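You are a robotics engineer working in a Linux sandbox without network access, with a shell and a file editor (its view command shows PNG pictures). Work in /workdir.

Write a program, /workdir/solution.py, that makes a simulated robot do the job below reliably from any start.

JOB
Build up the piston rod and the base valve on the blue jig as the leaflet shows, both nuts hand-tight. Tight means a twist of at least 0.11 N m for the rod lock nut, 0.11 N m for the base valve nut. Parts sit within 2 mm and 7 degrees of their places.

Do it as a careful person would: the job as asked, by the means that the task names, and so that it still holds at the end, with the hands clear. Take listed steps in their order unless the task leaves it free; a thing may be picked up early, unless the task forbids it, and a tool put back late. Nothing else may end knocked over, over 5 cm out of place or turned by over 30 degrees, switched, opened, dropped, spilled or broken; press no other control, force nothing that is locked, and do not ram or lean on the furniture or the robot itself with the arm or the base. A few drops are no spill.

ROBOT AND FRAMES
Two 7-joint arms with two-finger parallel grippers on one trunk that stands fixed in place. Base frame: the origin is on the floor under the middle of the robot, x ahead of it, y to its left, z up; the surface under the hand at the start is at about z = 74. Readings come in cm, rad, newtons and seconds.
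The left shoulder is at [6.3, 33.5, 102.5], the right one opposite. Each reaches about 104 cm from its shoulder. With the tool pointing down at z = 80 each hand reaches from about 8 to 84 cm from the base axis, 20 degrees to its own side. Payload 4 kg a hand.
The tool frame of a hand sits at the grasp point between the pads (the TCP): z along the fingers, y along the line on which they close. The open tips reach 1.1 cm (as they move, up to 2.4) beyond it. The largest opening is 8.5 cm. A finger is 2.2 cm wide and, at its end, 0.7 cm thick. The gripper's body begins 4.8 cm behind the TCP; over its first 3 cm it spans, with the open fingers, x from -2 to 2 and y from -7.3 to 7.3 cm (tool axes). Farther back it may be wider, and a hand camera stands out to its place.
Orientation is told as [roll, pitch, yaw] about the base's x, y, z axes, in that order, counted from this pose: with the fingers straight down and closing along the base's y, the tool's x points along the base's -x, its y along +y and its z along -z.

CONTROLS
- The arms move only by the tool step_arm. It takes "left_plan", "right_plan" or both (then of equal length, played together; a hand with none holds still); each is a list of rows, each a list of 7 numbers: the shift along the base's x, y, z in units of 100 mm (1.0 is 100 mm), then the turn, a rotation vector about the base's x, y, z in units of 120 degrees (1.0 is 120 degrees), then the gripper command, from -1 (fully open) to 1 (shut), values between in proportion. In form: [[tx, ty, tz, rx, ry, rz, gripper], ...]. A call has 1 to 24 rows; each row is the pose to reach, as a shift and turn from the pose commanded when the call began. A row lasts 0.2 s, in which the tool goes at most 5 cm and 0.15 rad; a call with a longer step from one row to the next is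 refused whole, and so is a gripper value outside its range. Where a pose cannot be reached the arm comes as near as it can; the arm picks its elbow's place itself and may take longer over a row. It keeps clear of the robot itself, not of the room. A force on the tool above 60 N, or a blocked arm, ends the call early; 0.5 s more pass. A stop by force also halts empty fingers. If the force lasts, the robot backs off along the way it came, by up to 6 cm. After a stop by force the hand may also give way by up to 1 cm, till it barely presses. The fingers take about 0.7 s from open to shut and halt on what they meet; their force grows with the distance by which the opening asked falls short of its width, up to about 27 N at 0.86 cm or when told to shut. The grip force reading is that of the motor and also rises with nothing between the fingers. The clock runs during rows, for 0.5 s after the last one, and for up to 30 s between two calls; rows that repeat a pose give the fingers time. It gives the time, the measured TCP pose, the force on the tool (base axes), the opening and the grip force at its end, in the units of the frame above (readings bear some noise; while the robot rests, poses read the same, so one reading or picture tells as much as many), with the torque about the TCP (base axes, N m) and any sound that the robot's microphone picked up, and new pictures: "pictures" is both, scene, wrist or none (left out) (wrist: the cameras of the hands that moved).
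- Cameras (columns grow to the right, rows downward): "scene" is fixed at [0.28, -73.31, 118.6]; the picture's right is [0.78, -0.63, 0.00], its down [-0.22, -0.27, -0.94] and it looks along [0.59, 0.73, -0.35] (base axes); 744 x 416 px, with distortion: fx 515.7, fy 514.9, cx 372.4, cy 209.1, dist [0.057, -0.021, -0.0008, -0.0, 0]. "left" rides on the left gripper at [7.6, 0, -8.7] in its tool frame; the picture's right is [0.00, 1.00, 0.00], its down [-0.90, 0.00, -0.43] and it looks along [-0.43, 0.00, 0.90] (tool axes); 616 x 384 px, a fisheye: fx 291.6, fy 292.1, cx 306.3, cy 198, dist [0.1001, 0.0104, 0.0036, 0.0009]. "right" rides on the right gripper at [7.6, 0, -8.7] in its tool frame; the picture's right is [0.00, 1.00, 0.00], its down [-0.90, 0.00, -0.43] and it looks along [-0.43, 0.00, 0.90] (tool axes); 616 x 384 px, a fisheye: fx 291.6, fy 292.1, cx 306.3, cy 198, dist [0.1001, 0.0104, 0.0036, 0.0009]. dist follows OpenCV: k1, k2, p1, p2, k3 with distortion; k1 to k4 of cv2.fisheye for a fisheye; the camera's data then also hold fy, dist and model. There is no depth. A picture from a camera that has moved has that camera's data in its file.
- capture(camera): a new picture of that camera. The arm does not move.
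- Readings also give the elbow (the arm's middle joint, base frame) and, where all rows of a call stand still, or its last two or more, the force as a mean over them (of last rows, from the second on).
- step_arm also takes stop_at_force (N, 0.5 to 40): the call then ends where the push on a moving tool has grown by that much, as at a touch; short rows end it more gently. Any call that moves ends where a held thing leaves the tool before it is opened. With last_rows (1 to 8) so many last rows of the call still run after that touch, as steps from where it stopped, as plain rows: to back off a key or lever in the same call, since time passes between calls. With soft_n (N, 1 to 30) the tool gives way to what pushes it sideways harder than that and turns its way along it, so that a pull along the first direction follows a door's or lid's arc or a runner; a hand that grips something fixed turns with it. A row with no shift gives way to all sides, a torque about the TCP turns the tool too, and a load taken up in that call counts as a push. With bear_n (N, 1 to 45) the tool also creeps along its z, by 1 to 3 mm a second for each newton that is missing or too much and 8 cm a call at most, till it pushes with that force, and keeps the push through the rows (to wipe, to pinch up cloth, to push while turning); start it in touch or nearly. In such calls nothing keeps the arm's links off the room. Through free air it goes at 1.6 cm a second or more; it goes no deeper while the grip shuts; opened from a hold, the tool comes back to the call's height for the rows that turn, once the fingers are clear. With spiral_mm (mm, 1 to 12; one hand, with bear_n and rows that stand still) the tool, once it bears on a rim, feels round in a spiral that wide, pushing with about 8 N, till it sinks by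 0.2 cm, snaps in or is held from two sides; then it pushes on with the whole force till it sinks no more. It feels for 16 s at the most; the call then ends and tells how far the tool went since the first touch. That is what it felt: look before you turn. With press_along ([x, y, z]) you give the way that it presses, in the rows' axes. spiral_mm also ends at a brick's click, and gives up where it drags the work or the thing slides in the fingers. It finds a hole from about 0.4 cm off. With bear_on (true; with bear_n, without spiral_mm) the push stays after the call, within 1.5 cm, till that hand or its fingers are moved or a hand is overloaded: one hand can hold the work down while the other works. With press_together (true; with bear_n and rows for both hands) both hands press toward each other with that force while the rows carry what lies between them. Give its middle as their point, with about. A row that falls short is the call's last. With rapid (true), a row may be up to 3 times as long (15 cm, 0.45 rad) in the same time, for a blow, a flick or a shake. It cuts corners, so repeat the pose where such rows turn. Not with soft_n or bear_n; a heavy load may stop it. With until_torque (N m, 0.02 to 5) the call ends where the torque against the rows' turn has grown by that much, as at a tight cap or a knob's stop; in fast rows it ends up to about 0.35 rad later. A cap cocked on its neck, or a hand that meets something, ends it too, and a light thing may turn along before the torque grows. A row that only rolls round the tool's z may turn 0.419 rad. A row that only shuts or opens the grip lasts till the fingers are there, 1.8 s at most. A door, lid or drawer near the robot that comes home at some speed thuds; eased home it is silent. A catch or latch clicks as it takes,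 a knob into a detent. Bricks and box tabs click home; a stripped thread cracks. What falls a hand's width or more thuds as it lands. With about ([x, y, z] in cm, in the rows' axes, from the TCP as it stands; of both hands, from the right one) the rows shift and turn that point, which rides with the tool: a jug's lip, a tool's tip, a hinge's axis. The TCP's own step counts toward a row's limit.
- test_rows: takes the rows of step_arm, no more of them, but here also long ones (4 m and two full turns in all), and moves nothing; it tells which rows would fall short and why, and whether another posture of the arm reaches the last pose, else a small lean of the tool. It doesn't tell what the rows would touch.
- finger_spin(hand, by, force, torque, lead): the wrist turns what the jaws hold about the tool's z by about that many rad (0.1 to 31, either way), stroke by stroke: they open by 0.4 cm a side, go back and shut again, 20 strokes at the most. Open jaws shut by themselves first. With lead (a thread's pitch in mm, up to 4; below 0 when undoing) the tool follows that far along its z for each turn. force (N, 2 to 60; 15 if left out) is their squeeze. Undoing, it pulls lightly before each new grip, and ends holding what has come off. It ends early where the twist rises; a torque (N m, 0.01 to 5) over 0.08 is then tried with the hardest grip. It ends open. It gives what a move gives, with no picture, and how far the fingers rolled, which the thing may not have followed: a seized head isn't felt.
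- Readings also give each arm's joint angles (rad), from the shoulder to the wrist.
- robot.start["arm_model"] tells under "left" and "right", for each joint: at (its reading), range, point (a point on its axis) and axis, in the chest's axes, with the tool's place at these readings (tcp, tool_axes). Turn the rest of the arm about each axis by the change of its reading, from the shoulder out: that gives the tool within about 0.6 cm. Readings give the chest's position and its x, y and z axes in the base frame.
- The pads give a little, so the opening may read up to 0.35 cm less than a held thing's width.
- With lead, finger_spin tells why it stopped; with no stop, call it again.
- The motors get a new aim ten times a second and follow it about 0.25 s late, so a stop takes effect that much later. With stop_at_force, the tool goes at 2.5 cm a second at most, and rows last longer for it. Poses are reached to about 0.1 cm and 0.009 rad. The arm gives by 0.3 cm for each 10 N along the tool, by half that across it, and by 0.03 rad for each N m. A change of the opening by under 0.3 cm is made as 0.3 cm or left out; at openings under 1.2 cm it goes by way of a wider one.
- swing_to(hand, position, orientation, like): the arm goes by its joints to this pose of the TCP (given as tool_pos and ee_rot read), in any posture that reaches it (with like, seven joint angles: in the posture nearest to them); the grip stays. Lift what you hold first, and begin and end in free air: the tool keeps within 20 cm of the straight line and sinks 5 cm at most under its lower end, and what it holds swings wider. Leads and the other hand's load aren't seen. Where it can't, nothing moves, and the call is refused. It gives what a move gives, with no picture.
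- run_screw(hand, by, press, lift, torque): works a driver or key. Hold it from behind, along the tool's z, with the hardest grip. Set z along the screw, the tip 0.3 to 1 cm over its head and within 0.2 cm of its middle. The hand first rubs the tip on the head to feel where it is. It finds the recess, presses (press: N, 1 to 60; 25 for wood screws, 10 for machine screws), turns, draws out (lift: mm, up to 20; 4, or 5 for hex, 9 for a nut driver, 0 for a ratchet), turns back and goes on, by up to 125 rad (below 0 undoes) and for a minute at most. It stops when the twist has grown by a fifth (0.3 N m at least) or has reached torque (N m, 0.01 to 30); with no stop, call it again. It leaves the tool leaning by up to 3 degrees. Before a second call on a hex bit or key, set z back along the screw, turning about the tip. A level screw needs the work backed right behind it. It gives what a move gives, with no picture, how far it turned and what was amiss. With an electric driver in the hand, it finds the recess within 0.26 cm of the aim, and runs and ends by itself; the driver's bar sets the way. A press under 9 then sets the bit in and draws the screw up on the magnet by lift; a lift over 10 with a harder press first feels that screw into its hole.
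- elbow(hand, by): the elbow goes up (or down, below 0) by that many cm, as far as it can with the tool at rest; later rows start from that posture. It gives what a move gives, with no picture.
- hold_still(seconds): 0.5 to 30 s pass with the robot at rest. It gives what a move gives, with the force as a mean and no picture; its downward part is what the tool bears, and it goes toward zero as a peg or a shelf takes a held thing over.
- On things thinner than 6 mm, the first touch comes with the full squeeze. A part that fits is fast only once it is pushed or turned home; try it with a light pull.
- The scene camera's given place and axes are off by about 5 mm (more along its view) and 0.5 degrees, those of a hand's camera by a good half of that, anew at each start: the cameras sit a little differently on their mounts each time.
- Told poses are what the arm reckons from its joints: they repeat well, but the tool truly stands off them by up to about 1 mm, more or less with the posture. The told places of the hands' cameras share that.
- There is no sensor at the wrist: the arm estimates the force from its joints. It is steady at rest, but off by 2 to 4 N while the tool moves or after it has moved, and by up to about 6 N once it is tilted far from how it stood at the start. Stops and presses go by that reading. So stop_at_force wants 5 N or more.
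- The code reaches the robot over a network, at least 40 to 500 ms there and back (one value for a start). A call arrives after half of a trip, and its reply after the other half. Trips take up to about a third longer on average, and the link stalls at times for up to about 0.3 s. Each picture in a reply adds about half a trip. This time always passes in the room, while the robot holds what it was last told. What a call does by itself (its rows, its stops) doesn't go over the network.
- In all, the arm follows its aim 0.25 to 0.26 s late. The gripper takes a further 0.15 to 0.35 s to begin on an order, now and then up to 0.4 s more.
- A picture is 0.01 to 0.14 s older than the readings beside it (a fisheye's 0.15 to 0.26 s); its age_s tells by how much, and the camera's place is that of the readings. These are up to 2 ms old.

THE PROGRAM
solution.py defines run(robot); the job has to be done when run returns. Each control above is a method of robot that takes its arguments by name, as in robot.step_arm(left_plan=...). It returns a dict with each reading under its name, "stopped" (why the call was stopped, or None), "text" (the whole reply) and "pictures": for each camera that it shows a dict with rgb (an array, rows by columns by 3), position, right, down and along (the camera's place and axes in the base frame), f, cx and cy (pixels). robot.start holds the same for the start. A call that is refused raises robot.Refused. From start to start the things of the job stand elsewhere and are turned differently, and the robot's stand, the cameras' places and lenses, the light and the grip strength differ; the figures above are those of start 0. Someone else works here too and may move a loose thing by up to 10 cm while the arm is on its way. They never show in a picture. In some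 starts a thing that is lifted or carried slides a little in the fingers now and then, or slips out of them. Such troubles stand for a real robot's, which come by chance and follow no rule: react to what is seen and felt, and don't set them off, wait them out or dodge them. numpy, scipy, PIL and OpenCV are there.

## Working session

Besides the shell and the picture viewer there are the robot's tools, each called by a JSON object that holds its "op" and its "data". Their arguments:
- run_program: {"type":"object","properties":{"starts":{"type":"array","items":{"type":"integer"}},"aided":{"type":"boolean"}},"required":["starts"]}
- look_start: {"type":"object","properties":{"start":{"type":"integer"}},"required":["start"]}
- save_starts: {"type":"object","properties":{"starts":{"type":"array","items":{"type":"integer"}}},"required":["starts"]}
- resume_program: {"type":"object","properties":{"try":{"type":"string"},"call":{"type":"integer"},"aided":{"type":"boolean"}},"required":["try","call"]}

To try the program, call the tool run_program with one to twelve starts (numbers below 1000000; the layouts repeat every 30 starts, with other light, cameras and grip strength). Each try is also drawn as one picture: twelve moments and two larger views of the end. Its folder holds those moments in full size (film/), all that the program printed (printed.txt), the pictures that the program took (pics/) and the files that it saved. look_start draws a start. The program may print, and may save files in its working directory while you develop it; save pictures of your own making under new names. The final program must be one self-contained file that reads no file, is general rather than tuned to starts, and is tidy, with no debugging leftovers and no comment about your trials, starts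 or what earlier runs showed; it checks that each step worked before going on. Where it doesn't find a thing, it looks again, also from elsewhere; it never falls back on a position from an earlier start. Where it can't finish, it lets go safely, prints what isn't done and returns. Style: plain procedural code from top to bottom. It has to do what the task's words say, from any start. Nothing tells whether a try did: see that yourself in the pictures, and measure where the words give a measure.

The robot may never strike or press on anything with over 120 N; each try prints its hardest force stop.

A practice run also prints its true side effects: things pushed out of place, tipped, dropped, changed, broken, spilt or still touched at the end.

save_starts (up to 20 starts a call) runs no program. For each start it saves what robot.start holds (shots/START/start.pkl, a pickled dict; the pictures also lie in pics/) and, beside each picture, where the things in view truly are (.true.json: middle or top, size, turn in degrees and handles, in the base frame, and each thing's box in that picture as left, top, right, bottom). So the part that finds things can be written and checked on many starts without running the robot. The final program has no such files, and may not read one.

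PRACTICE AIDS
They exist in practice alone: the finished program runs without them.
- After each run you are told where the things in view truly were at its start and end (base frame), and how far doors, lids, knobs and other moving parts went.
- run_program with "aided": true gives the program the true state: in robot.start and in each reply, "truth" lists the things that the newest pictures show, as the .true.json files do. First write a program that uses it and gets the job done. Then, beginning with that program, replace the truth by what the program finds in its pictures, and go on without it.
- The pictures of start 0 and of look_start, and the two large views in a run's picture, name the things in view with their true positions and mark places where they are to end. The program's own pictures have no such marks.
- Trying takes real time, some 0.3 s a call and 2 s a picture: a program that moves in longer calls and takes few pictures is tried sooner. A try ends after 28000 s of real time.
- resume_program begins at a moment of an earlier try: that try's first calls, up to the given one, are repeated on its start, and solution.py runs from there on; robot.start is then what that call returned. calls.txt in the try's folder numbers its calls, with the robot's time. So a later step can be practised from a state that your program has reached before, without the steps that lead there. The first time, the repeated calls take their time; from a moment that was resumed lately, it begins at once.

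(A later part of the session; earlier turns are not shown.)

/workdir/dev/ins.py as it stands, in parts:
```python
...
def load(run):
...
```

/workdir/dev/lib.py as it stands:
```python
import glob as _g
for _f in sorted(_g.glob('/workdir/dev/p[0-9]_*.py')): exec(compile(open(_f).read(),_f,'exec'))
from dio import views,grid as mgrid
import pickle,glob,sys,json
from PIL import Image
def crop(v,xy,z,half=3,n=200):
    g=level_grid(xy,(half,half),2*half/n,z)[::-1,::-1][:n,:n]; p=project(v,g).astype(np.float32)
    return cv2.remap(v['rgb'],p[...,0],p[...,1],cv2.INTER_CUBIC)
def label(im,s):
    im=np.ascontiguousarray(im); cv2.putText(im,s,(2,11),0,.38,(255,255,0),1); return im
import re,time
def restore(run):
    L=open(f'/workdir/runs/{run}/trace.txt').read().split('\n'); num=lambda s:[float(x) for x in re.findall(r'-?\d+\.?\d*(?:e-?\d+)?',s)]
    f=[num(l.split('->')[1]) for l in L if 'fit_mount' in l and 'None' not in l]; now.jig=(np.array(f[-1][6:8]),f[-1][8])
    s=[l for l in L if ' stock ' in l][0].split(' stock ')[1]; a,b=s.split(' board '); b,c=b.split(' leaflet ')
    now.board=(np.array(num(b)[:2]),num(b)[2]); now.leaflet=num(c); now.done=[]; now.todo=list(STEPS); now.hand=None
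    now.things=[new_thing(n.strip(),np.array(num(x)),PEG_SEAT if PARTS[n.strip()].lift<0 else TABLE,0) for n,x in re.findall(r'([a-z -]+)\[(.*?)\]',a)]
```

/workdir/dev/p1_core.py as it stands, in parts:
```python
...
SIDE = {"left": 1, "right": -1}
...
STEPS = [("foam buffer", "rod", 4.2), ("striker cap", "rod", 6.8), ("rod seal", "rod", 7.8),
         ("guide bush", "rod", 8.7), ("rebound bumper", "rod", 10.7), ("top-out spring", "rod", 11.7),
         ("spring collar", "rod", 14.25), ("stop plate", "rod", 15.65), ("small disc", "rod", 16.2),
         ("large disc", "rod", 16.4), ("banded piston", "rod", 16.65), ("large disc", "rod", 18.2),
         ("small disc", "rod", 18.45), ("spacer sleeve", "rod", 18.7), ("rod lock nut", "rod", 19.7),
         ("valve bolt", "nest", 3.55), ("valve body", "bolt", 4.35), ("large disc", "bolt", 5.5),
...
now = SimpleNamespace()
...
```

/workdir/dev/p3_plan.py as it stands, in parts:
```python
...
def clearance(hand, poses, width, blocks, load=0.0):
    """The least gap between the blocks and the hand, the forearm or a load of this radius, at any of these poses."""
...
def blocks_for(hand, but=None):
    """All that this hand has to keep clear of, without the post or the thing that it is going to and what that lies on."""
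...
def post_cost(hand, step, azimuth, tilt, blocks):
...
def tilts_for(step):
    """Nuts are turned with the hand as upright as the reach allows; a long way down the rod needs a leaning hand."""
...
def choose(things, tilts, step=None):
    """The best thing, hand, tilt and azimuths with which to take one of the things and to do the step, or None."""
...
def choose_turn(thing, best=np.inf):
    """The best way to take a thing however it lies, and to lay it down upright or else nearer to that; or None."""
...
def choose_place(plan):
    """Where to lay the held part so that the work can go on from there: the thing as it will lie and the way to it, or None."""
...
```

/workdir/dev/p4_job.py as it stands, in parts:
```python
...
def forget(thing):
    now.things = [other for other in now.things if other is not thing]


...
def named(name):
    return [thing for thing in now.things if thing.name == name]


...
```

```bash
cd /workdir/dev; cat dio.py; ls /workdir/runs | sed 's/_start/ /' | awk '{a[$1]=a[$1]" "$2} END{for(k in a) print k, a[k]}' | sort | tail -16; python -c "
import pickle
L=pickle.load(open('lay.pkl','rb')); print(type(L),len(L)); k=list(L)[0] if isinstance(L,dict) else 0; print(str(L[k])[:1500])
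S=pickle.load(open('stock.pkl','rb')); print(type(S),len(S)); k=list(S)[0] if isinstance(S,dict) else 0; print(str(S[k])[:600])"; df -h /workdir | tail -1
```

```text
Run 025: cone: upright hand, preset opening 1.95, lower in .05 steps until finger_force>=1.5 (z~.15-.25 over touch) held 4/4 starts for 20 s; force jumps to 18 N (loses it) if shortfall >~.12; t38 wedge held 3/4.
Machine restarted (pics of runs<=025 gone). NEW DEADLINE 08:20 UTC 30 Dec
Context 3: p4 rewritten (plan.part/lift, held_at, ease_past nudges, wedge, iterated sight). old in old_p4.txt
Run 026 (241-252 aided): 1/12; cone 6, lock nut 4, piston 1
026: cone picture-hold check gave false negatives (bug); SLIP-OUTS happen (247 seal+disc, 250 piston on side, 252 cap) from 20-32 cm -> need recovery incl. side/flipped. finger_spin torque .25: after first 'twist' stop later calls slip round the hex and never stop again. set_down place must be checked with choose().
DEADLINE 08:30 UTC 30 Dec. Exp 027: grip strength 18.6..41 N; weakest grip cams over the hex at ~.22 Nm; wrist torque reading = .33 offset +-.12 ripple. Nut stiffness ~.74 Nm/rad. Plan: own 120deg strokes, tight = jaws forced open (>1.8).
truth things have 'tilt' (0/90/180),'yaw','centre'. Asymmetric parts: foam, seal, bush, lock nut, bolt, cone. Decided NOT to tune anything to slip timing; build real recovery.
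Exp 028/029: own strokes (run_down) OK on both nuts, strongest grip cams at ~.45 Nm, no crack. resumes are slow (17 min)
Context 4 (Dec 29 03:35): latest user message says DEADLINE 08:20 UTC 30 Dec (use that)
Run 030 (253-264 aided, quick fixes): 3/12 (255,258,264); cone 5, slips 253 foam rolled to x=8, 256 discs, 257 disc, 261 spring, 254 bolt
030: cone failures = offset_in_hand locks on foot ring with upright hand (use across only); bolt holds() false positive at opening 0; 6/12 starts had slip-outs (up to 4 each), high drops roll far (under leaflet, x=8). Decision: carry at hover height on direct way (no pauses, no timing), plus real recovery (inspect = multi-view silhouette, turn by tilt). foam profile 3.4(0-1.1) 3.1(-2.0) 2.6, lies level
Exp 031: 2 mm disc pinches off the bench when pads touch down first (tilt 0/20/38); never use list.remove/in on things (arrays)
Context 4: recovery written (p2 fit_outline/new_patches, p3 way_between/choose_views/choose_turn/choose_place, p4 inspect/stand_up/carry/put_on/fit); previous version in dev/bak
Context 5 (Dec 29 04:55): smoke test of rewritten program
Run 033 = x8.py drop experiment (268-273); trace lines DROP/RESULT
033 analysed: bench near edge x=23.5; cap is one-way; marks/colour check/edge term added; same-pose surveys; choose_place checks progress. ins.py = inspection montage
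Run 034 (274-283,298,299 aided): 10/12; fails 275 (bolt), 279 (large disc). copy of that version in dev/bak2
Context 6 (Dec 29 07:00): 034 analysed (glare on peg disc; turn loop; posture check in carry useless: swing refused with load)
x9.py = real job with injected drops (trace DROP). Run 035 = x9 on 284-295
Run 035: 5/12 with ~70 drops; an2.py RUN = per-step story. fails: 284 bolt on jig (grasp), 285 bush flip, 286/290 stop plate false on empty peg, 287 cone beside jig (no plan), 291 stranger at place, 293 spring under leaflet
import pickle,glob,numpy as np,cv2
from PIL import Image
from p1_core import tones
np.set_printoptions(precision=2,suppress=True,linewidth=220)
def views(run):
    run=run if '/' in run else '/workdir/runs/'+run
    L=pickle.load(open(run+'/views.pkl','rb')); P={}
    for f in glob.glob(run+'/pics/*.png'):
        if 'scene' in f: continue
        a=np.array(Image.open(f).convert('RGB')); P[int(a.astype(np.int64).sum())]=(a,f)
    out=[]
    for v in L:
        if v['sum'] in P: v['rgb'],v['file']=P[v['sum']]; v['tone']=tones(v['rgb']); out.append(v)
    return out
def grid(ims,cols,out):
    h=max(i.shape[0] for i in ims); w=max(i.shape[1] for i in ims)
    W=np.zeros((h*((len(ims)+cols-1)//cols),w*cols,3),np.uint8)
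    for k,i in enumerate(ims):
        if i.ndim==2: i=np.dstack([i]*3)
        W[k//cols*h:k//cols*h+i.shape[0],k%cols*w:k%cols*w+i.shape[1]]=np.clip(i,0,255)
    Image.fromarray(W).save(out)
020  90
021  0 60 90
022  0 90
023  0 90
024  120 150 180 30 60 90
025  120 150 210 60
026  241 242 243 244 245 246 247 248 249 250 251 252
027  252
028  251
029  251
030  253 254 255 256 257 258 259 260 261 262 263 264
031  247 258
032  265 266 267
033  268 269 270 271 272 273
034  274 275 276 277 278 279 280 281 282 283 298 299
035  284 285 286 287 288 289 290 291 292 293 294 295
<class 'dict'> 30
(np.float64(59.333333333333336), np.float64(2.8333333333333335), [{'name': 'foam buffer', 'centre': [70.5, 10.7, 75.3], 'size': [3.4, 3.4, 2.6], 'yaw': 53.0, 'tilt': 0, 'foot_top_z': [74.0, 76.6], 'box': [376, 212, 390, 227]}, {'name': 'striker cap', 'centre': [56.3, 27.4, 74.5], 'size': [4.4, 4.4, 1.0], 'yaw': 1.0, 'tilt': 0, 'foot_top_z': [74.0, 75.0], 'box': [282, 211, 302, 220]}, {'name': 'rod seal', 'centre': [47.4, 29.1, 74.4], 'size': [3.6, 3.6, 0.9], 'yaw': 149.0, 'tilt': 0, 'foot_top_z': [74.0, 74.9], 'box': [246, 218, 262, 227]}, {'name': 'guide bush', 'centre': [49.7, 15.7, 75.0], 'size': [4.2, 4.2, 2.0], 'yaw': -166.0, 'tilt': 0, 'foot_top_z': [74.0, 76.0], 'box': [283, 228, 302, 244]}, {'name': 'rebound bumper', 'centre': [48.7, 0.0, 74.5], 'size': [2.5, 2.5, 1.0], 'yaw': 120.0, 'tilt': 0, 'foot_top_z': [74.0, 75.0], 'box': [323, 260, 337, 270]}, {'name': 'top-out spring', 'centre': [73.3, -8.8, 75.3], 'size': [2.2, 2.2, 2.6], 'yaw': -150.0, 'tilt': 0, 'foot_top_z': [74.0, 76.6], 'box': [449, 236, 460, 251]}, {'name': 'spring collar', 'centre': [74.1, 19.4, 74.4], 'size': [2.8, 2.8, 0.8], 'yaw': 91.0, 'tilt': 0, 'foot_top_z': [74.0, 74.8], 'box': [366, 205, 377, 212]}, {'name':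 'stop plate', 'centre': [65.6, -28.8, 76.1], 'size': [2.3, 2.3, 0.5], 'yaw': -86.0, 'tilt': 0, 'foot_top_z': [75.9, 76.4], 'box': [505, 286, 519, 295]}, {'name': 'small valve disc', 'centre': [64.9, -17.6, 76.0], 'size': [1.9, 1.9, 0.2], 'yaw': -86.0, 'tilt': 0, 'foot_top_z': [75.9, 76.1],
<class 'dict'> 11
((array([59.87692658,  2.95023395]), np.float64(89.89332828841071)), (array([ 68.  , -22.95]), 94), (np.float64(77.75), np.float64(-35.25), np.float64(7.05)), [('cone', array([41.98711538,  8.39711538])), ('body', array([ 43.39378698, -32.54497041])), ('seal', array([47.26491935, 29.02681452])), ('bumper', array([48.61952507,  0.05422164])), ('bush', array([49.64561664, 15.66597325])), ('bolt', array([ 50.8375    , -16.98942308])), ('piston', array([ 51.75      , -25.54281437])), ('sleeve', array([ 55.23181818, -15.14886364])), ('cap', array([56.29033333, 27.32716667])), ('base nut', array([ 6
/dev/vda        252G  6.0G   76G   8% /
```

```bash
cd /workdir/dev; cat e39.py; echo ------; cat e41.py; echo ------; cat e42.py; echo -----; cat an.py; echo -----; cat an2.py; cat tr.sh
```

```text
from lib import *
import lib
restore('033_start268')
for name,xy,to,lean in (('valve bolt',(58.42,-1.76),9,99),('valve bolt',(46,0),9,99),('valve bolt',(58,-52),-75,99),('valve bolt',(50,-20),170,99),('striker cap',(45,-10),0,180),('rod seal',(45,-10),0,180),('foam buffer',(45,-10),0,180),('guide bush',(45,-10),0,180),('guide bush',(45,-10),70,116),('cone spring',(45,-10),0,180),('cone spring',(45,-10),200,104),('rod lock nut',(45,-10),0,180),('base valve nut',(45,-10),120,90),('large disc',(45,-10),20,52),('top-out spring',(45,-10),20,90)):
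    keep=list(now.things); now.things=[t for t in now.things if t.name!=name]; now.todo=[s for s in STEPS if s[0]==name]
    th=new_thing(name,np.array(xy,float),TABLE,lean); th.toward=to; print(name,lean,end=': ')
    for k in range(5):
        th.moves=k; t=time.time(); p=choose_turn(th); t1=time.time()
        if p is None: print('none'); break
        lib.pose_of=lambda h:p.way[1]; r=choose_place(p)
        print(f'[{p.hand[0]} az{p.way[2][3]:.0f} {p.way[2][4]:.0f}->{p.tilt:.0f} pt{p.point[::2]} rest {p.rest:.1f} lie {p.lie[0]},{p.lie[1]:.0f} {t1-t:.1f}s {time.time()-t1:.1f}s]',end=' ')
        if r is None: print('noplace'); break
        th=r[0]; print(th.xy,'%.0f'%th.toward,end=' ')
        if th.lean==0: print(); break
    now.things=keep
------
from lib import *
from multiprocessing import Pool
def f(d):
    V=views(d); S=[v for v in V if v['tag']=='survey'][:12]; restore(d.split('/')[-1]); now.mount=V[-1]['mount']
    vs=[mounted(v,now.mount[v['hand']]) for v in S]; out=[]; 
    for peg in pegs():
        around = level_grid(peg, (1, 1), 0.1, PEG_SEAT + 0.2)
        rim = fused(vs, around)[0][np.abs(np.linalg.norm(around[..., :2] - peg, axis=-1) - 0.7) < 0.15]
        l=np.r_[np.nan, np.median(rim, axis=0), np.nan]
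        c={n:np.nansum(((l - PARTS[n].spot) / [0.13, 0.07, 0.07, 0.17, 0.1]) ** 2) for n in ('stop plate','small disc','large disc')}
        n=min(c,key=c.get); out.append(f'{n[:2]}{c[n]:.0f}'+(str(l[1:4]) if c[n]>8 else ''))
    g=level_grid(now.board[0],(11,11),.1,PEG_SEAT+.2); t=fused(vs,g)[0]
    im=np.clip(np.exp(np.dstack([t[...,2]+t[...,0]-.4,t[...,2],t[...,2]+t[...,1]-.1]))*130,0,255).astype(np.uint8)
    for peg in pegs():
        i,j=((peg-g[0,0,:2])/.1).round().astype(int); im[i,j]=(255,0,0)
    return d[-3:]+' '+' '.join(out),label(im[::-1,::-1],d[-3:])
with Pool(2) as p:
    R=p.map(f,sorted(glob.glob('/workdir/runs/034_*')))
for o,_ in R: print(o)
mgrid([r[1] for r in R],4,'/tmp/a.png')
------
from lib import *
from multiprocessing import Pool
def f(d):
    V=views(d); S=[v for v in V if v['tag']=='survey']; S=[S[i:i+12] for i in range(0,len(S),12)]; restore(d.split('/')[-1]); old=list(now.things); ol=now.leaflet; ob=now.board
    now.mount=V[-1].get('mount') or {h:np.zeros(6) for h in SIDE}; now.things=[]; now.not_there=[]; now.first_map=now.leaflet=now.board=None
    t0=time.time(); take_stock(S[0]); out=f'{d[-3:]} {time.time()-t0:.0f}s n{len(now.things)} leaf {np.abs(np.subtract(ol,now.leaflet)).max():.1f} board {np.abs(ob[0]-now.board[0]).max():.1f} moved '+str([t.name for t in now.things if min([np.linalg.norm(t.xy-o.xy) for o in old if o.name==t.name]+[9])>.4])
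    if '034' in d:
      for k,s in enumerate(S[1:],1):
        tone,seen,grid=bench_map([mounted(v,now.mount[v['hand']]) for v in s]); bench=bare_bench(tone,seen); sp=[xy for xy,_ in small_things(tone,seen,bench,grid)]
        out+=f'\n   {k} '+' '.join(f'({x[0]:.0f},{x[1]:.0f}){"J" if ground(x)==JIG_TOP else "B" if ground(x)==BOARD_TOP else ""}' for x,_ in new_patches(tone,seen,bench,grid) if min(np.linalg.norm(x-y) for y in sp)>1.8)
    return out
with Pool(2) as p:
    for o in p.map(f,sorted(glob.glob('/workdir/runs/03[0234]_*'))): print(o)
-----
import sys,re,glob,numpy as np
for d in sorted(glob.glob(f'/workdir/runs/{sys.argv[1]}_*')):
    L=open(d+'/trace.txt').read().split('\n'); out=[]; name=''; n=0; fs=[]
    for i,l in enumerate(L):
        m=re.search(r'>fit \(\((.*?),',l)
        if m: name=m[1].split()[-1][:6] if 'disc' not in m[1] else m[1][:5]
        m=re.search(r'offset_in_hand .*-> \[ *(\S+) +(\S+) *\]',l)
        if m and np.hypot(float(m[1]),float(m[2]))>.17: out.append(f'{name}:off({m[1]},{m[2]})')
        if 'lower!' in l: n+=1
        if '>thread_on' in l or '>grasp' in l: n=0
        if 'grasp  ->' in l and (n or 'False' in l): out.append(f'{name}:grasp{n}'+('F' if 'False' in l else ''))
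        m=re.search(r'ease_past .*>,(\S+?),.*-> (\w+)',l)
        if m:
            if n or m[2]=='False': out.append(f'{name}:{"sh" if m[1].startswith("89") else "tip"}{n}'+('F' if m[2]=='False' else ''))
            n=0
        if 'put_on  -> True' in l:
            k=[x for x in L[i-4:i] if 'face_share' in x]; fs.append(k[-1].split()[-1].lstrip('0') if k else '-')
        if 'put_on  -> False' in l: out.append(f'{name}:PUTFAIL@{l.split()[0]}')
        if 'move!' in l or 'REFUSED' in l: out.append(f'{name}:{"move!" if "move!" in l else "REF"}@{l.split()[0]}')
        if 'heard' in l: out.append(f'{name}:thud')
        if '>survey' in l: out.append('S')
        if '>inspect' in l: out.append('I')
        if '>set_down' in l: out.append(f'{name}:down')
        if 'way_between' in l and 'None' in l.split('->')[-1]: out.append(f'{name}:noway')
        if 'choose_turn' in l: out.append('T' if 'None' not in l.split('->')[-1] else 'T!')
        m=re.search(r'elbow off \[(.*?)\]',l)
        if m:
            e=np.linalg.norm([float(x) for x in m[1].split()])
            if e>8: out.append(f'{name}:el{e:.0f}')
    print(d[-3:],' '.join(out)[:900]); 
    if len(sys.argv)>2: print('    ',' '.join(fs))
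-----
import sys,re,glob,numpy as np
# per-step story of all steps that had a drop or a failure
for d in sorted(glob.glob(f'/workdir/runs/{sys.argv[1]}_*')):
    L=open(d+'/trace.txt').read().split('\n'); steps=[]
    for l in L:
        m=re.search(r'>fit \(\((.*?),',l)
        if m: steps.append([m[1],l.split()[0],[]])
        if not steps: continue
        o=steps[-1][2]
        if ' DROP ' in l: m=re.search(r'(carry|over) \[(.*)\]',l); p=[float(x) for x in m[2].split()]; o.append(f'DROP{m[1][0]}{p[2]-76:.0f}')
        elif 'left the tool' in l: o.append('SLIP')
        elif '>survey' in l: o.append('S')
        elif 'fit_outline' in l:
            r=l.split('->')[-1]; n=[float(x) for x in re.findall(r'-?\d+\.?\d*',r)]; o.append('I-' if not n else f'I({n[0]:.0f},{n[1]:.0f},{n[3]:.0f})')
        elif re.match(r' *\d+ +\S+  +choose_turn',l) and not l.rstrip().split('->')[0].rstrip().endswith(('12)','24)')): o.append('T!' if l.endswith('None') else 'T')
        elif 'grasp  -> False' in l: o.append('g!')
        elif '>set_down' in l: o.append('d')
        elif 'thread_on  -> False' in l or 'screw_on  -> False' in l: o.append('on!')
        elif 'REFUSED' in l: o.append('R')
        elif 'move!' in l: o.append('m!')
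        elif 'way_between' in l and l.endswith('None'): o.append('high')
        elif ' fit  -> False' in l: o.append('FAIL')
    print(d[-3:],' | '.join(f"{n.split()[-1] if 'disc' not in n else n[:5]}@{c} "+' '.join(o) for n,c,o in steps if o and o!=['d']))
#!/bin/bash
# tr.sh RUN_START from to [width]
awk -v a=$2 -v b=$3 '$1>=a && $1<=b' /workdir/runs/$1/trace.txt | grep -v "way_between\|elbow\|strangers\|choose (\|sight\|part_centre\|survey\|take_stock\|inspect  ->\|choose_place\|,12) ->\|,24) ->\|take  ->\|set_down  ->" | sed 's/post \[[^]]*\]//; s/(view[,view]*)//; s/  */ /g; s/<turn [^>]*>[^>]*>,//' | cut -c1-${4:-200}
```

```bash
cd /workdir/dev; mkdir -p bak3; cp p?_*.py bak3/; cat > e45.py <<'E'
# offline feasibility of all steps on all layouts
from lib import *
import lib
from multiprocessing import Pool
R={}
for d in sorted(glob.glob('/workdir/runs/03[0-9]_*')):
    try:
        restore(d.split('/')[-1])
        if len(now.things)==20: R[int(d.split('start')[1])%30]=d.split('/')[-1]
    except Exception as e: pass
def f(k):
    restore(R[k]); out=[]; t0=time.time()
    for step in STEPS:
        things=named(step[0]); direct=choose(things,tilts_for(step),step); plan=direct
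        if not direct:
            plan=choose(things,(0, 7, 38, 30, 46, 22, 54, 14) if step[0] == "cone spring" else (38, 30, 46, 22, 54, 14, 7, 0))
            if plan is None:
                p=choose_turn(things[0]); out.append(f'{step[0]}{things[0].xy.round()}:NONE turn {p is not None}'); forget(things[0])
            else:
                forget(plan.thing); lib.pose_of=lambda h:plan.way[2]; r=choose_place(plan)
                ok=r is not None and choose([r[0]],tilts_for(step),step) is not None
                out.append(f'{step[0].split()[-1]}:move t{plan.tilt}'+('' if ok else ' NOPLACE'))
        if plan:
            forget(plan.thing); now.hand=plan.hand
            g=min(clearance(plan.hand,np.linspace(a,b,4),w,blocks_for(plan.hand,plan.thing)) for a,b,w in zip(plan.way,plan.way[1:],(plan.width+3,plan.width+plan.spare,plan.width+plan.spare)))
            if g<.3: out.append(f'{step[0].split()[-1]}:gap{g:.2f}')
        now.done.append(now.todo.pop(0))
    return f'{k} {R[k][:3]} jig {now.jig[0].round()} '+' '.join(out)+f' {time.time()-t0:.0f}s'
if __name__=='__main__':
    print(sorted(set(range(30))-set(R)))
    with Pool(2) as p:
        for o in p.imap(f,[int(a) for a in sys.argv[1:]] or sorted(R)): print(o,flush=True)
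E
time python e45.py
```

```text
[9]
0 033 jig [60.  3.]  17s
1 033 jig [ 65. -12.] nut:move t38 nut:move t38 30s
2 033 jig [65. -7.] nut:move t38 NOPLACE 33s
3 033 jig [60. -7.] nut:move t38 18s
4 034 jig [60. 13.] nut:move t38 19s
5 034 jig [60. -7.]  19s
6 034 jig [65. -2.] nut:move t38 20s
7 034 jig [60.  3.] nut:move t38 19s
8 034 jig [60. -7.]  20s
10 034 jig [65.  3.] nut:move t38 21s
11 034 jig [70.  3.] nut:move t38 20s
12 034 jig [60.  3.]  20s
13 034 jig [60.  3.]  20s
14 035 jig [65. -7.] buffer:gap0.21 21s
15 035 jig [ 65. -12.] nut:move t38 21s
16 035 jig [ 65. -12.] piston:gap0.17 nut:move t38 22s
17 035 jig [60.  3.] spring:move t22 cone spring[66.  0.]:NONE turn False 33s
18 035 jig [65. -2.]  20s
19 035 jig [60.  3.] spring:move t22 spring:gap0.28 24s
20 035 jig [60.  3.] nut:move t38 21s
21 035 jig [ 60. -12.]  20s
22 035 jig [65. -2.]  19s
23 035 jig [60. -2.]  21s
24 035 jig [65.  8.] nut:move t38 20s
25 035 jig [60.  3.]  18s
26 032 jig [60. -7.]  20s
27 032 jig [ 65. -12.]  20s
28 034 jig [60. 13.]  18s
29 034 jig [60. -7.]  18s
real	5m13.345s
user	10m4.375s
sys	0m2.675s
```

```bash
cd /workdir/dev; cat > /tmp/t.py <<'E'
from lib import *
import lib
restore('033_start272')
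print(now.jig,now.leaflet,now.board)
for step in STEPS:
    things=named(step[0])
    if step[0].endswith('nut'):
        T=tilts_for(step); direct=choose(things,T,step); print(step,things[0].xy,T,direct is not None)
        for h in SIDE:
            b=blocks_for(h,step[1]); print(h,[(a,round(post_cost(h,step,a,T[0],b),1)) for a in range(-180,180,10) if np.isfinite(post_cost(h,step,a,T[0],b))])
        if not direct:
            plan=choose(things,(38, 30, 46, 22, 54, 14, 7, 0)); print(plan.hand,plan.way[2],plan.tilt); forget(plan.thing); lib.pose_of=lambda h:plan.way[2]; r=choose_place(plan); print(r[0].xy,r[1][2])
            now.things.append(r[0]); p=choose([r[0]],T,step); print(p and p.hand)
    forget(named(step[0])[0]); now.done.append(now.todo.pop(0))
E
PYTHONPATH=. python /tmp/t.py
```

```text
Traceback (most recent call last):
  File "/tmp/t.py", line 1, in <module>
    from lib import *
  File "/workdir/dev/lib.py", line 2, in <module>
    for _f in sorted(_g.glob('/workdir/dev/p[0-9]_*.py')): exec(compile(open(_f).read(),_f,'exec'))
                                                           ~~~~^^^^^^^^^^^^^^^^^^^^^^^^^^^^^^^^^^^^
  File "/workdir/dev/p1_core.py", line 10, in <module>
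    import cv2
ModuleNotFoundError: No module named 'cv2'
```

```bash
cd /workdir/dev; cp /tmp/t.py t4.py; python t4.py
```

```text
(array([65.01, -6.96]), 89.96) [83.0, -41.25, 1.65] (array([ 72.5 , -28.35]), 100.0)
('rod lock nut', 'rod', 19.7) [70.14 35.04] [0] False
left []
right [(-10, np.float64(2.8)), (0, np.float64(2.7)), (10, np.float64(2.7)), (20, np.float64(2.7)), (30, np.float64(2.7)), (40, np.float64(2.7)), (50, np.float64(2.7)), (60, np.float64(2.8)), (70, np.float64(2.8)), (80, np.float64(2.9)), (90, np.float64(3.0)), (100, np.float64(3.1)), (110, np.float64(3.3)), (120, np.float64(3.9))]
left [69.5  35.04 82.1   0.   38.  ] 38
[66. 36.] [65.36 36.   76.8   0.   38.  ]
None
('base valve nut', 'bolt', 6.9) [ 50.3 -24.6] [0] True
left []
right [(-10, np.float64(4.2)), (0, np.float64(3.4))]
```

```bash
cd /workdir/dev; python an2.py 035 | grep -E "^(291|284|289)" | cut -c1-1200; ls ../runs/035_start291; grep -i -m12 "moved\|someone\|pushed" ../runs/035_start291/*.txt | cut -c1-200 | head
```

```text
284 seal@114 DROPc21 S I(55,6,7) on! d | bush@225 DROPc16 S m! I(58,0,5) | collar@362 I(55,8,180) | plate@399 DROPc10 S g! I- S I(53,-13,0) | small@525 DROPc7 S | small@650 I(62,-26,5) SLIP S I(63,-18,178) g! I(63,-19,1) g! I(63,-19,177) DROPc7 S I(55,-10,4) | nut@865 DROPo22 m! | bolt@1026 DROPc7 S I- S S I- S S S I(62,-11,99) T g! I(62,-13,99) T g! I(62,-13,100) T g! I(62,-13,100) T g! I(62,-13,99) T g! S FAIL
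289 seal@115 DROPc23 S m! I(35,9,180) T d I(32,11,0) | piston@369 g! I(50,2,153) T d I(46,-0,180) | nut@506 DROPc6 S I(53,20,9) | bolt@717 DROPc7 S I(60,-5,2) I(60,-5,3) I(60,-5,3) I(60,-5,2) I(60,-5,3) I(60,-5,3) I(60,-5,1) I(60,-5,2) I(60,-5,2) I(60,-5,3) I(60,-5,4) I(60,-5,3) I(60,-5,3) d | spring@1095 g! I(67,8,2) d high
291 buffer@52 DROPc7 S I(60,4,4) | cap@140 DROPc7 S I(53,8,6) | seal@225 DROPc7 S I(52,-4,154) T d m! I(42,-4,23) T d m! I(42,-4,15) T m! g! m! I(42,-4,26) T d m! I(42,-4,155) T d m! I(42,-4,29) T d m! I(42,-4,157) T d m! I(42,-4,25) T d m! I(42,-4,22) T d I(42,-4,159) T d I(42,-4,163) T d m! I(42,-4,20) T d FAIL
calls.txt
film
film.png
pics
printed.txt
solution.py
trace.txt
views.pkl
```

```bash
cd /workdir/dev; ./tr.sh 035_start291 225 330 190 | head -50; grep -n " stock " ../runs/035_start291/trace.txt | cut -c1-520
```

```text
 225 495.6 put_on -> True
 225 495.6 fit -> True
 225 495.6 >fit ((rod seal,rod,7.80))
 225 495.6 >take (<rod seal [48.84 9.64] right t38 40/30 >)
 229 509.6 face_share (view,rod seal,[48.84 9.62],74.00) -> 1.00
 229 509.6 >grasp (<rod seal [48.84 9.62] right t38 40/30 >,[48.41 9.26 82. 40. 38. ],[48.41 9.26 76.7 40. 38. ])
 233 518.2 holds (<rod seal [48.84 9.62] right t38 40/30 >) -> True
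 235 521.9 holds (<rod seal [48.84 9.62] right t38 40/30 >) -> True
 235 521.9 grasp -> True
 235 521.9 >put_on (<rod seal [48.84 9.62] right t38 40/30 >,(rod seal,rod,7.80))
 237 525.1 holds (<rod seal [48.84 9.62] right t38 40/30 >) -> True
 238 526.6 DROP rod seal carry [51.92 -2.98 83.07 31.49 22.17]
 240 529.7 holds (<rod seal [48.84 9.62] right t38 40/30 >) -> False
 269 588.9 stock banded piston[ 46.24 -14.55] base valve nut[ 51.06 -28.47] rod seal[51.29 -4.5 ]None spring collar[53.15 1.15] spacer sleeve[ 55.7 -35.79] rod lock nut[60.95 16.43] valve bo
 269 588.9 put_on -> False
 269 588.9 >inspect (<rod seal [51.29 -4.5 ] foot 74.0 lean None to 0>)
 282 623.9 fit_outline (,rod seal,[51.29 -4.5 ],(([ 46.24 -14.55],1.70,75.50),([ 51.06 -28.47],1.05,74.85),([53.15 1.15],1.50,74.80),([ 55.7 -35.79],1.00,75.00),([60.95 16.43],1.05,75.20),([
 282 623.9 truth rod seal [51.6, -4.0, 75.5] yaw -101.0 tilt 0 valve body [50.9, -5.2, 74.5] yaw -153.0 tilt 0
 282 623.9 choose_turn (<rod seal [51.58 -4. ] foot 74.0 lean 25.57 to 228>) -> <turn rod seal right grip [50.78 -4.91 76.78 48.49 12. ] -> t-14 w3.6 pt [0.85 0. 1.82] rest 0.64>
 284 637.2 >grasp ([50.78 -4.91 81.78 48.49 12. ],[50.78 -4.91 76.78 48.49 12. ])
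 288 646.4 holds (<turn rod seal right grip [50.78 -4.91 76.78 48.49 12. ] -> t-14 w3.6 pt [0.85 0. 1.82] rest 0.64>) -> True
 290 650.0 holds (<turn rod seal right grip [50.78 -4.91 76.78 48.49 12. ] -> t-14 w3.6 pt [0.85 0. 1.82] rest 0.64>) -> True
 290 650.0 grasp -> True
 290 650.0 >set_down (<turn rod seal right grip [50.78 -4.91 76.78 48.49 12. ] -> t-14 w3.6 pt [0.85 0. 1.82] rest 0.64>)
 291 653.2 carry ([ 41.73 -4.3 81.61 48.25 -13.57]) -> True
 291 653.2 holds (<turn rod seal right grip [50.78 -4.91 76.78 48.49 12. ] -> t-14 w3.6 pt [0.85 0. 1.82] rest 0.64>) -> True
 293 658.6 lower! right want [ 41.73 -4.3 76.61 48.25 -13.57] at [ 41.78 -4.27 77.21 48.08 -13.29] F [0.6, -1.7, 1.6] w 3.58 g 19.1 stopped in row 8 (right hand): the force on the tool chang
 295 664.5 >inspect (<rod seal [42. -4.] foot 74.0 lean None to 48>)
 299 672.6 text step_arm ['right hand out of reach, approached as far as the arm can: row 6 (row 6: joint 6, 7 at its end (1 is at the shoulder); short by 0.5 cm and 0.052 rad)']
 299 678.8 move! right want [30.68 -4. 80.65 0. 52. ] at [31.19 -3.86 80.77 0.07 49.62] F [2.9, -1.0, 3.7] w 8.51 
 306 692.2 fit_outline (,rod seal,[42. -4.],(([ 46.24 -14.55],1.70,75.50),([ 51.06 -28.47],1.05,74.85),([53.15 1.15],1.50,74.80),([ 55.7 -35.79],1.00,75.00),([60.95 16.43],1.05,75.20),([ 68.
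 306 692.2 truth rod seal [42.3, -4.0, 75.3] yaw -95.0 tilt 32 valve body [40.8, -5.4, 74.5] yaw -154.0 tilt 0
 306 692.2 choose_turn (<rod seal [42.14 -4.21] foot 74.0 lean 22.84 to 46>) -> <turn rod seal right grip [ 42.57 -3.76 76.82 45.9 -20. ] -> t3 w3.6 pt [0. 0. 1.82] rest 0.65>
 307 700.6 >grasp ([ 42.57 -3.76 81.82 45.9 -20. ],[ 42.57 -3.76 76.82 45.9 -20. ])
 311 710.6 holds (<turn rod seal right grip [ 42.57 -3.76 76.82 45.9 -20. ] -> t3 w3.6 pt [0. 0. 1.82] rest 0.65>) -> True
 313 714.1 holds (<turn rod seal right grip [ 42.57 -3.76 76.82 45.9 -20. ] -> t3 w3.6 pt [0. 0. 1.82] rest 0.65>) -> True
 313 714.1 grasp -> True
 313 714.1 >set_down (<turn rod seal right grip [ 42.57 -3.76 76.82 45.9 -20. ] -> t3 w3.6 pt [0. 0. 1.82] rest 0.65>)
 314 717.3 carry ([41.94 -4.06 81.47 45.74 2.84]) -> True
 314 717.3 holds (<turn rod seal right grip [ 42.57 -3.76 76.82 45.9 -20. ] -> t3 w3.6 pt [0. 0. 1.82] rest 0.65>) -> True
 316 722.3 lower! right want [41.94 -4.06 76.47 45.74 2.84] at [41.94 -4.06 77.5 45.93 2.81] F [1.7, -2.0, 1.1] w 3.17 g 11.2 stopped in row 6 (right hand): the force on the tool changed by 
 318 727.8 >inspect (<rod seal [42. -4.] foot 74.0 lean None to 46>)
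 322 735.7 text step_arm ['right hand out of reach, approached as far as the arm can: row 6 (row 6: joint 6, 7 at its end (1 is at the shoulder); short by 0.5 cm and 0.035 rad)']
 322 741.9 move! right want [30.68 -4. 80.65 0. 52. ] at [31.11 -3.87 80.76 0.13 49.28] F [3.5, -1.1, 4.0] w 8.51 
 329 755.2 fit_outline (,rod seal,[42. -4.],(([ 46.24 -14.55],1.70,75.50),([ 51.06 -28.47],1.05,74.85),([53.15 1.15],1.50,74.80),([ 55.7 -35.79],1.00,75.00),([60.95 16.43],1.05,75.20),([ 68.
 329 755.2 truth rod seal [41.9, -3.8, 75.3] yaw -91.0 tilt 32 valve body [40.8, -5.5, 74.5] yaw -154.0 tilt 0
 329 755.2 choose_turn (<rod seal [41.84 -3.95] foot 74.0 lean 15.09 to -23>) -> <turn rod seal left grip [ 42.19 -4.1 76.68 -23.4 -12. ] -> t3 w3.6 pt [0. 0. 1.82] rest 0.66>
6:  52  116.9 stock banded piston[ 46.24 -14.55] rod seal[48.84  9.64] valve body[50.87 -5.18] base valve nut[ 51.06 -28.47] striker cap[51.75 27.8 ] spring collar[53.15  1.15] spacer sleeve[ 55.7  -35.79] rod lock nut[60.95 16.43] foam buffer[64.   10.03] valve bolt[ 68.6  -20.85] guide bush[ 68.6  -13.46] cone spring[ 73.84 -17.53] rebound bumper[74.54 -2.52] top-out spring[79.04 14.23] large disc[ 72.3  -42.05] stop plate[ 66.7  -42.05] large disc[ 72.3  -36.45] small disc[ 66.7  -36.45] large disc[ 72.3  -30.85
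26: 103  219.2   stock banded piston[ 46.24 -14.55] rod seal[48.84  9.64] valve body[50.87 -5.18] base valve nut[ 51.06 -28.47] striker cap[51.75 27.8 ] spring collar[53.15  1.15] spacer sleeve[ 55.7  -35.79] foam buffer[59.76  4.4 ]None rod lock nut[60.95 16.43] valve bolt[ 68.6  -20.85] guide bush[ 68.6  -13.46] cone spring[ 73.84 -17.53] rebound bumper[74.54 -2.52] top-out spring[79.04 14.23] large disc[ 72.3  -42.05] stop plate[ 66.7  -42.05] large disc[ 72.3  -36.45] small disc[ 66.7  -36.45] large disc[ 72.3 
77: 183  400.0   stock banded piston[ 46.24 -14.55] rod seal[48.84  9.64] valve body[50.87 -5.18] base valve nut[ 51.06 -28.47] striker cap[52.37  8.25]None spring collar[53.15  1.15] spacer sleeve[ 55.7  -35.79] rod lock nut[60.95 16.43] valve bolt[ 68.6  -20.85] guide bush[ 68.6  -13.46] cone spring[ 73.84 -17.53] rebound bumper[74.54 -2.52] top-out spring[79.04 14.23] large disc[ 72.3  -42.05] stop plate[ 66.7  -42.05] large disc[ 72.3  -36.45] small disc[ 66.7  -36.45] large disc[ 72.3  -30.85] small disc[ 66.7
133: 269  588.9   stock banded piston[ 46.24 -14.55] base valve nut[ 51.06 -28.47] rod seal[51.29 -4.5 ]None spring collar[53.15  1.15] spacer sleeve[ 55.7  -35.79] rod lock nut[60.95 16.43] valve bolt[ 68.6  -20.85] guide bush[ 68.6  -13.46] cone spring[ 73.84 -17.53] rebound bumper[74.54 -2.52] top-out spring[79.04 14.23] large disc[ 72.3  -42.05] stop plate[ 66.7  -42.05] large disc[ 72.3  -36.45] small disc[ 66.7  -36.45] large disc[ 72.3  -30.85] small disc[ 66.7  -30.85] board ([ 69.5  -36.45],90) leaflet (77
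```

```bash
cd /workdir/dev; ./tr.sh 035_start284 1100 1290 200 | head -50
```

```text
1121 2538.9 stock cone spring[ 44.21 -28.61] base valve nut[ 51.32 -45.23] valve body[ 52.2 -31.63] valve bolt[103.14 -68.45]None large disc[ 72.49 -28.55] board ([ 69.5 -33.75],88) leaflet (81.50,-45
1121 2538.9 >inspect (<valve bolt [103.14 -68.45] foot 74.0 lean None to 0>)
1149 2599.2 stock cone spring[ 44.21 -28.61] base valve nut[ 51.32 -45.23] valve body[ 52.2 -31.63] valve bolt[58.58 -2.74]None large disc[ 72.49 -28.55] board ([ 69.5 -33.75],88) leaflet (81.50,-45.9
1149 2599.2 >inspect (<valve bolt [58.58 -2.74] foot 74.0 lean None to 0>)
1159 2623.4 fit_outline (,valve bolt,[58.58 -2.74],(([ 44.21 -28.61],1.12,75.20),([ 51.32 -45.23],1.05,74.85),([ 52.2 -31.63],1.90,75.10),([ 72.49 -28.55],1.45,76.10),([65.12 -2.44],3.00,78.20),([65.1
1159 2623.4 truth 
1187 2681.6 stock cone spring[ 44.21 -28.61] base valve nut[ 51.32 -45.23] valve body[ 52.2 -31.63] large disc[ 72.49 -28.55] board ([ 69.5 -34.05],88) leaflet (81.50,-45.90,-2.55)
1215 2740.4 stock cone spring[ 44.21 -28.61] base valve nut[ 51.32 -45.23] valve body[ 52.2 -31.63] valve bolt[102.35 -5.1 ]None large disc[ 72.49 -28.55] board ([ 69.5 -33.75],88) leaflet (81.50,-45.
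1215 2740.4 >inspect (<valve bolt [102.35 -5.1 ] foot 74.0 lean None to 0>)
1243 2800.6 stock cone spring[ 44.21 -28.61] base valve nut[ 51.32 -45.23] valve body[ 52.2 -31.63] valve bolt[ 62.34 -12.49]None large disc[ 72.49 -28.55] board ([ 69.5 -33.75],88) leaflet (81.50,-45
1243 2800.6 >inspect (<valve bolt [ 62.34 -12.49] foot 75.2 lean None to 0>)
1253 2826.6 fit_outline (,valve bolt,[ 62.34 -12.49],(([ 44.21 -28.61],1.12,75.20),([ 51.32 -45.23],1.05,74.85),([ 52.2 -31.63],1.90,75.10),([ 72.49 -28.55],1.45,76.10),([65.12 -2.44],3.00,78.20),([65
1253 2826.6 truth 
1253 2826.6 choose_turn (<valve bolt [ 61.61 -10.96] foot 75.2 lean 99.43 to -89>) -> <turn valve bolt right grip [ 61.21 -12.65 77.94 0.82 12. ] -> t12 w4.1 pt [0. 0. 2.06] rest 0.83>
1254 2834.2 >grasp ([ 61.21 -12.65 82.94 0.82 12. ],[ 61.21 -12.65 77.94 0.82 12. ])
1258 2844.7 holds (<turn valve bolt right grip [ 61.21 -12.65 77.94 0.82 12. ] -> t12 w4.1 pt [0. 0. 2.06] rest 0.83>) -> False
1261 2850.3 holds (<turn valve bolt right grip [ 61.21 -12.65 77.94 0.82 12. ] -> t12 w4.1 pt [0. 0. 2.06] rest 0.83>) -> False
1261 2850.3 grasp -> False
1261 2850.3 >inspect (<valve bolt [ 61.61 -10.96] foot 75.2 lean None to -89>)
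1272 2873.8 fit_outline (,valve bolt,[ 61.61 -10.96],(([ 44.21 -28.61],1.12,75.20),([ 51.32 -45.23],1.05,74.85),([ 52.2 -31.63],1.90,75.10),([ 72.49 -28.55],1.45,76.10),([65.12 -2.44],3.00,78.20),([65
1272 2873.8 truth 
1272 2873.8 choose_turn (<valve bolt [ 61.65 -13.31] foot 75.2 lean 99.20 to 90>) -> <turn valve bolt right grip [ 61.22 -11.64 77.93 0.3 12. ] -> t12 w4.1 pt [0. 0. 2.06] rest 0.82>
1273 2882.3 >grasp ([ 61.22 -11.64 82.93 0.3 12. ],[ 61.22 -11.64 77.93 0.3 12. ])
1277 2891.9 holds (<turn valve bolt right grip [ 61.22 -11.64 77.93 0.3 12. ] -> t12 w4.1 pt [0. 0. 2.06] rest 0.82>) -> False
1280 2897.3 holds (<turn valve bolt right grip [ 61.22 -11.64 77.93 0.3 12. ] -> t12 w4.1 pt [0. 0. 2.06] rest 0.82>) -> False
1280 2897.3 grasp -> False
1280 2897.3 >inspect (<valve bolt [ 61.65 -13.31] foot 75.2 lean None to 90>)
```

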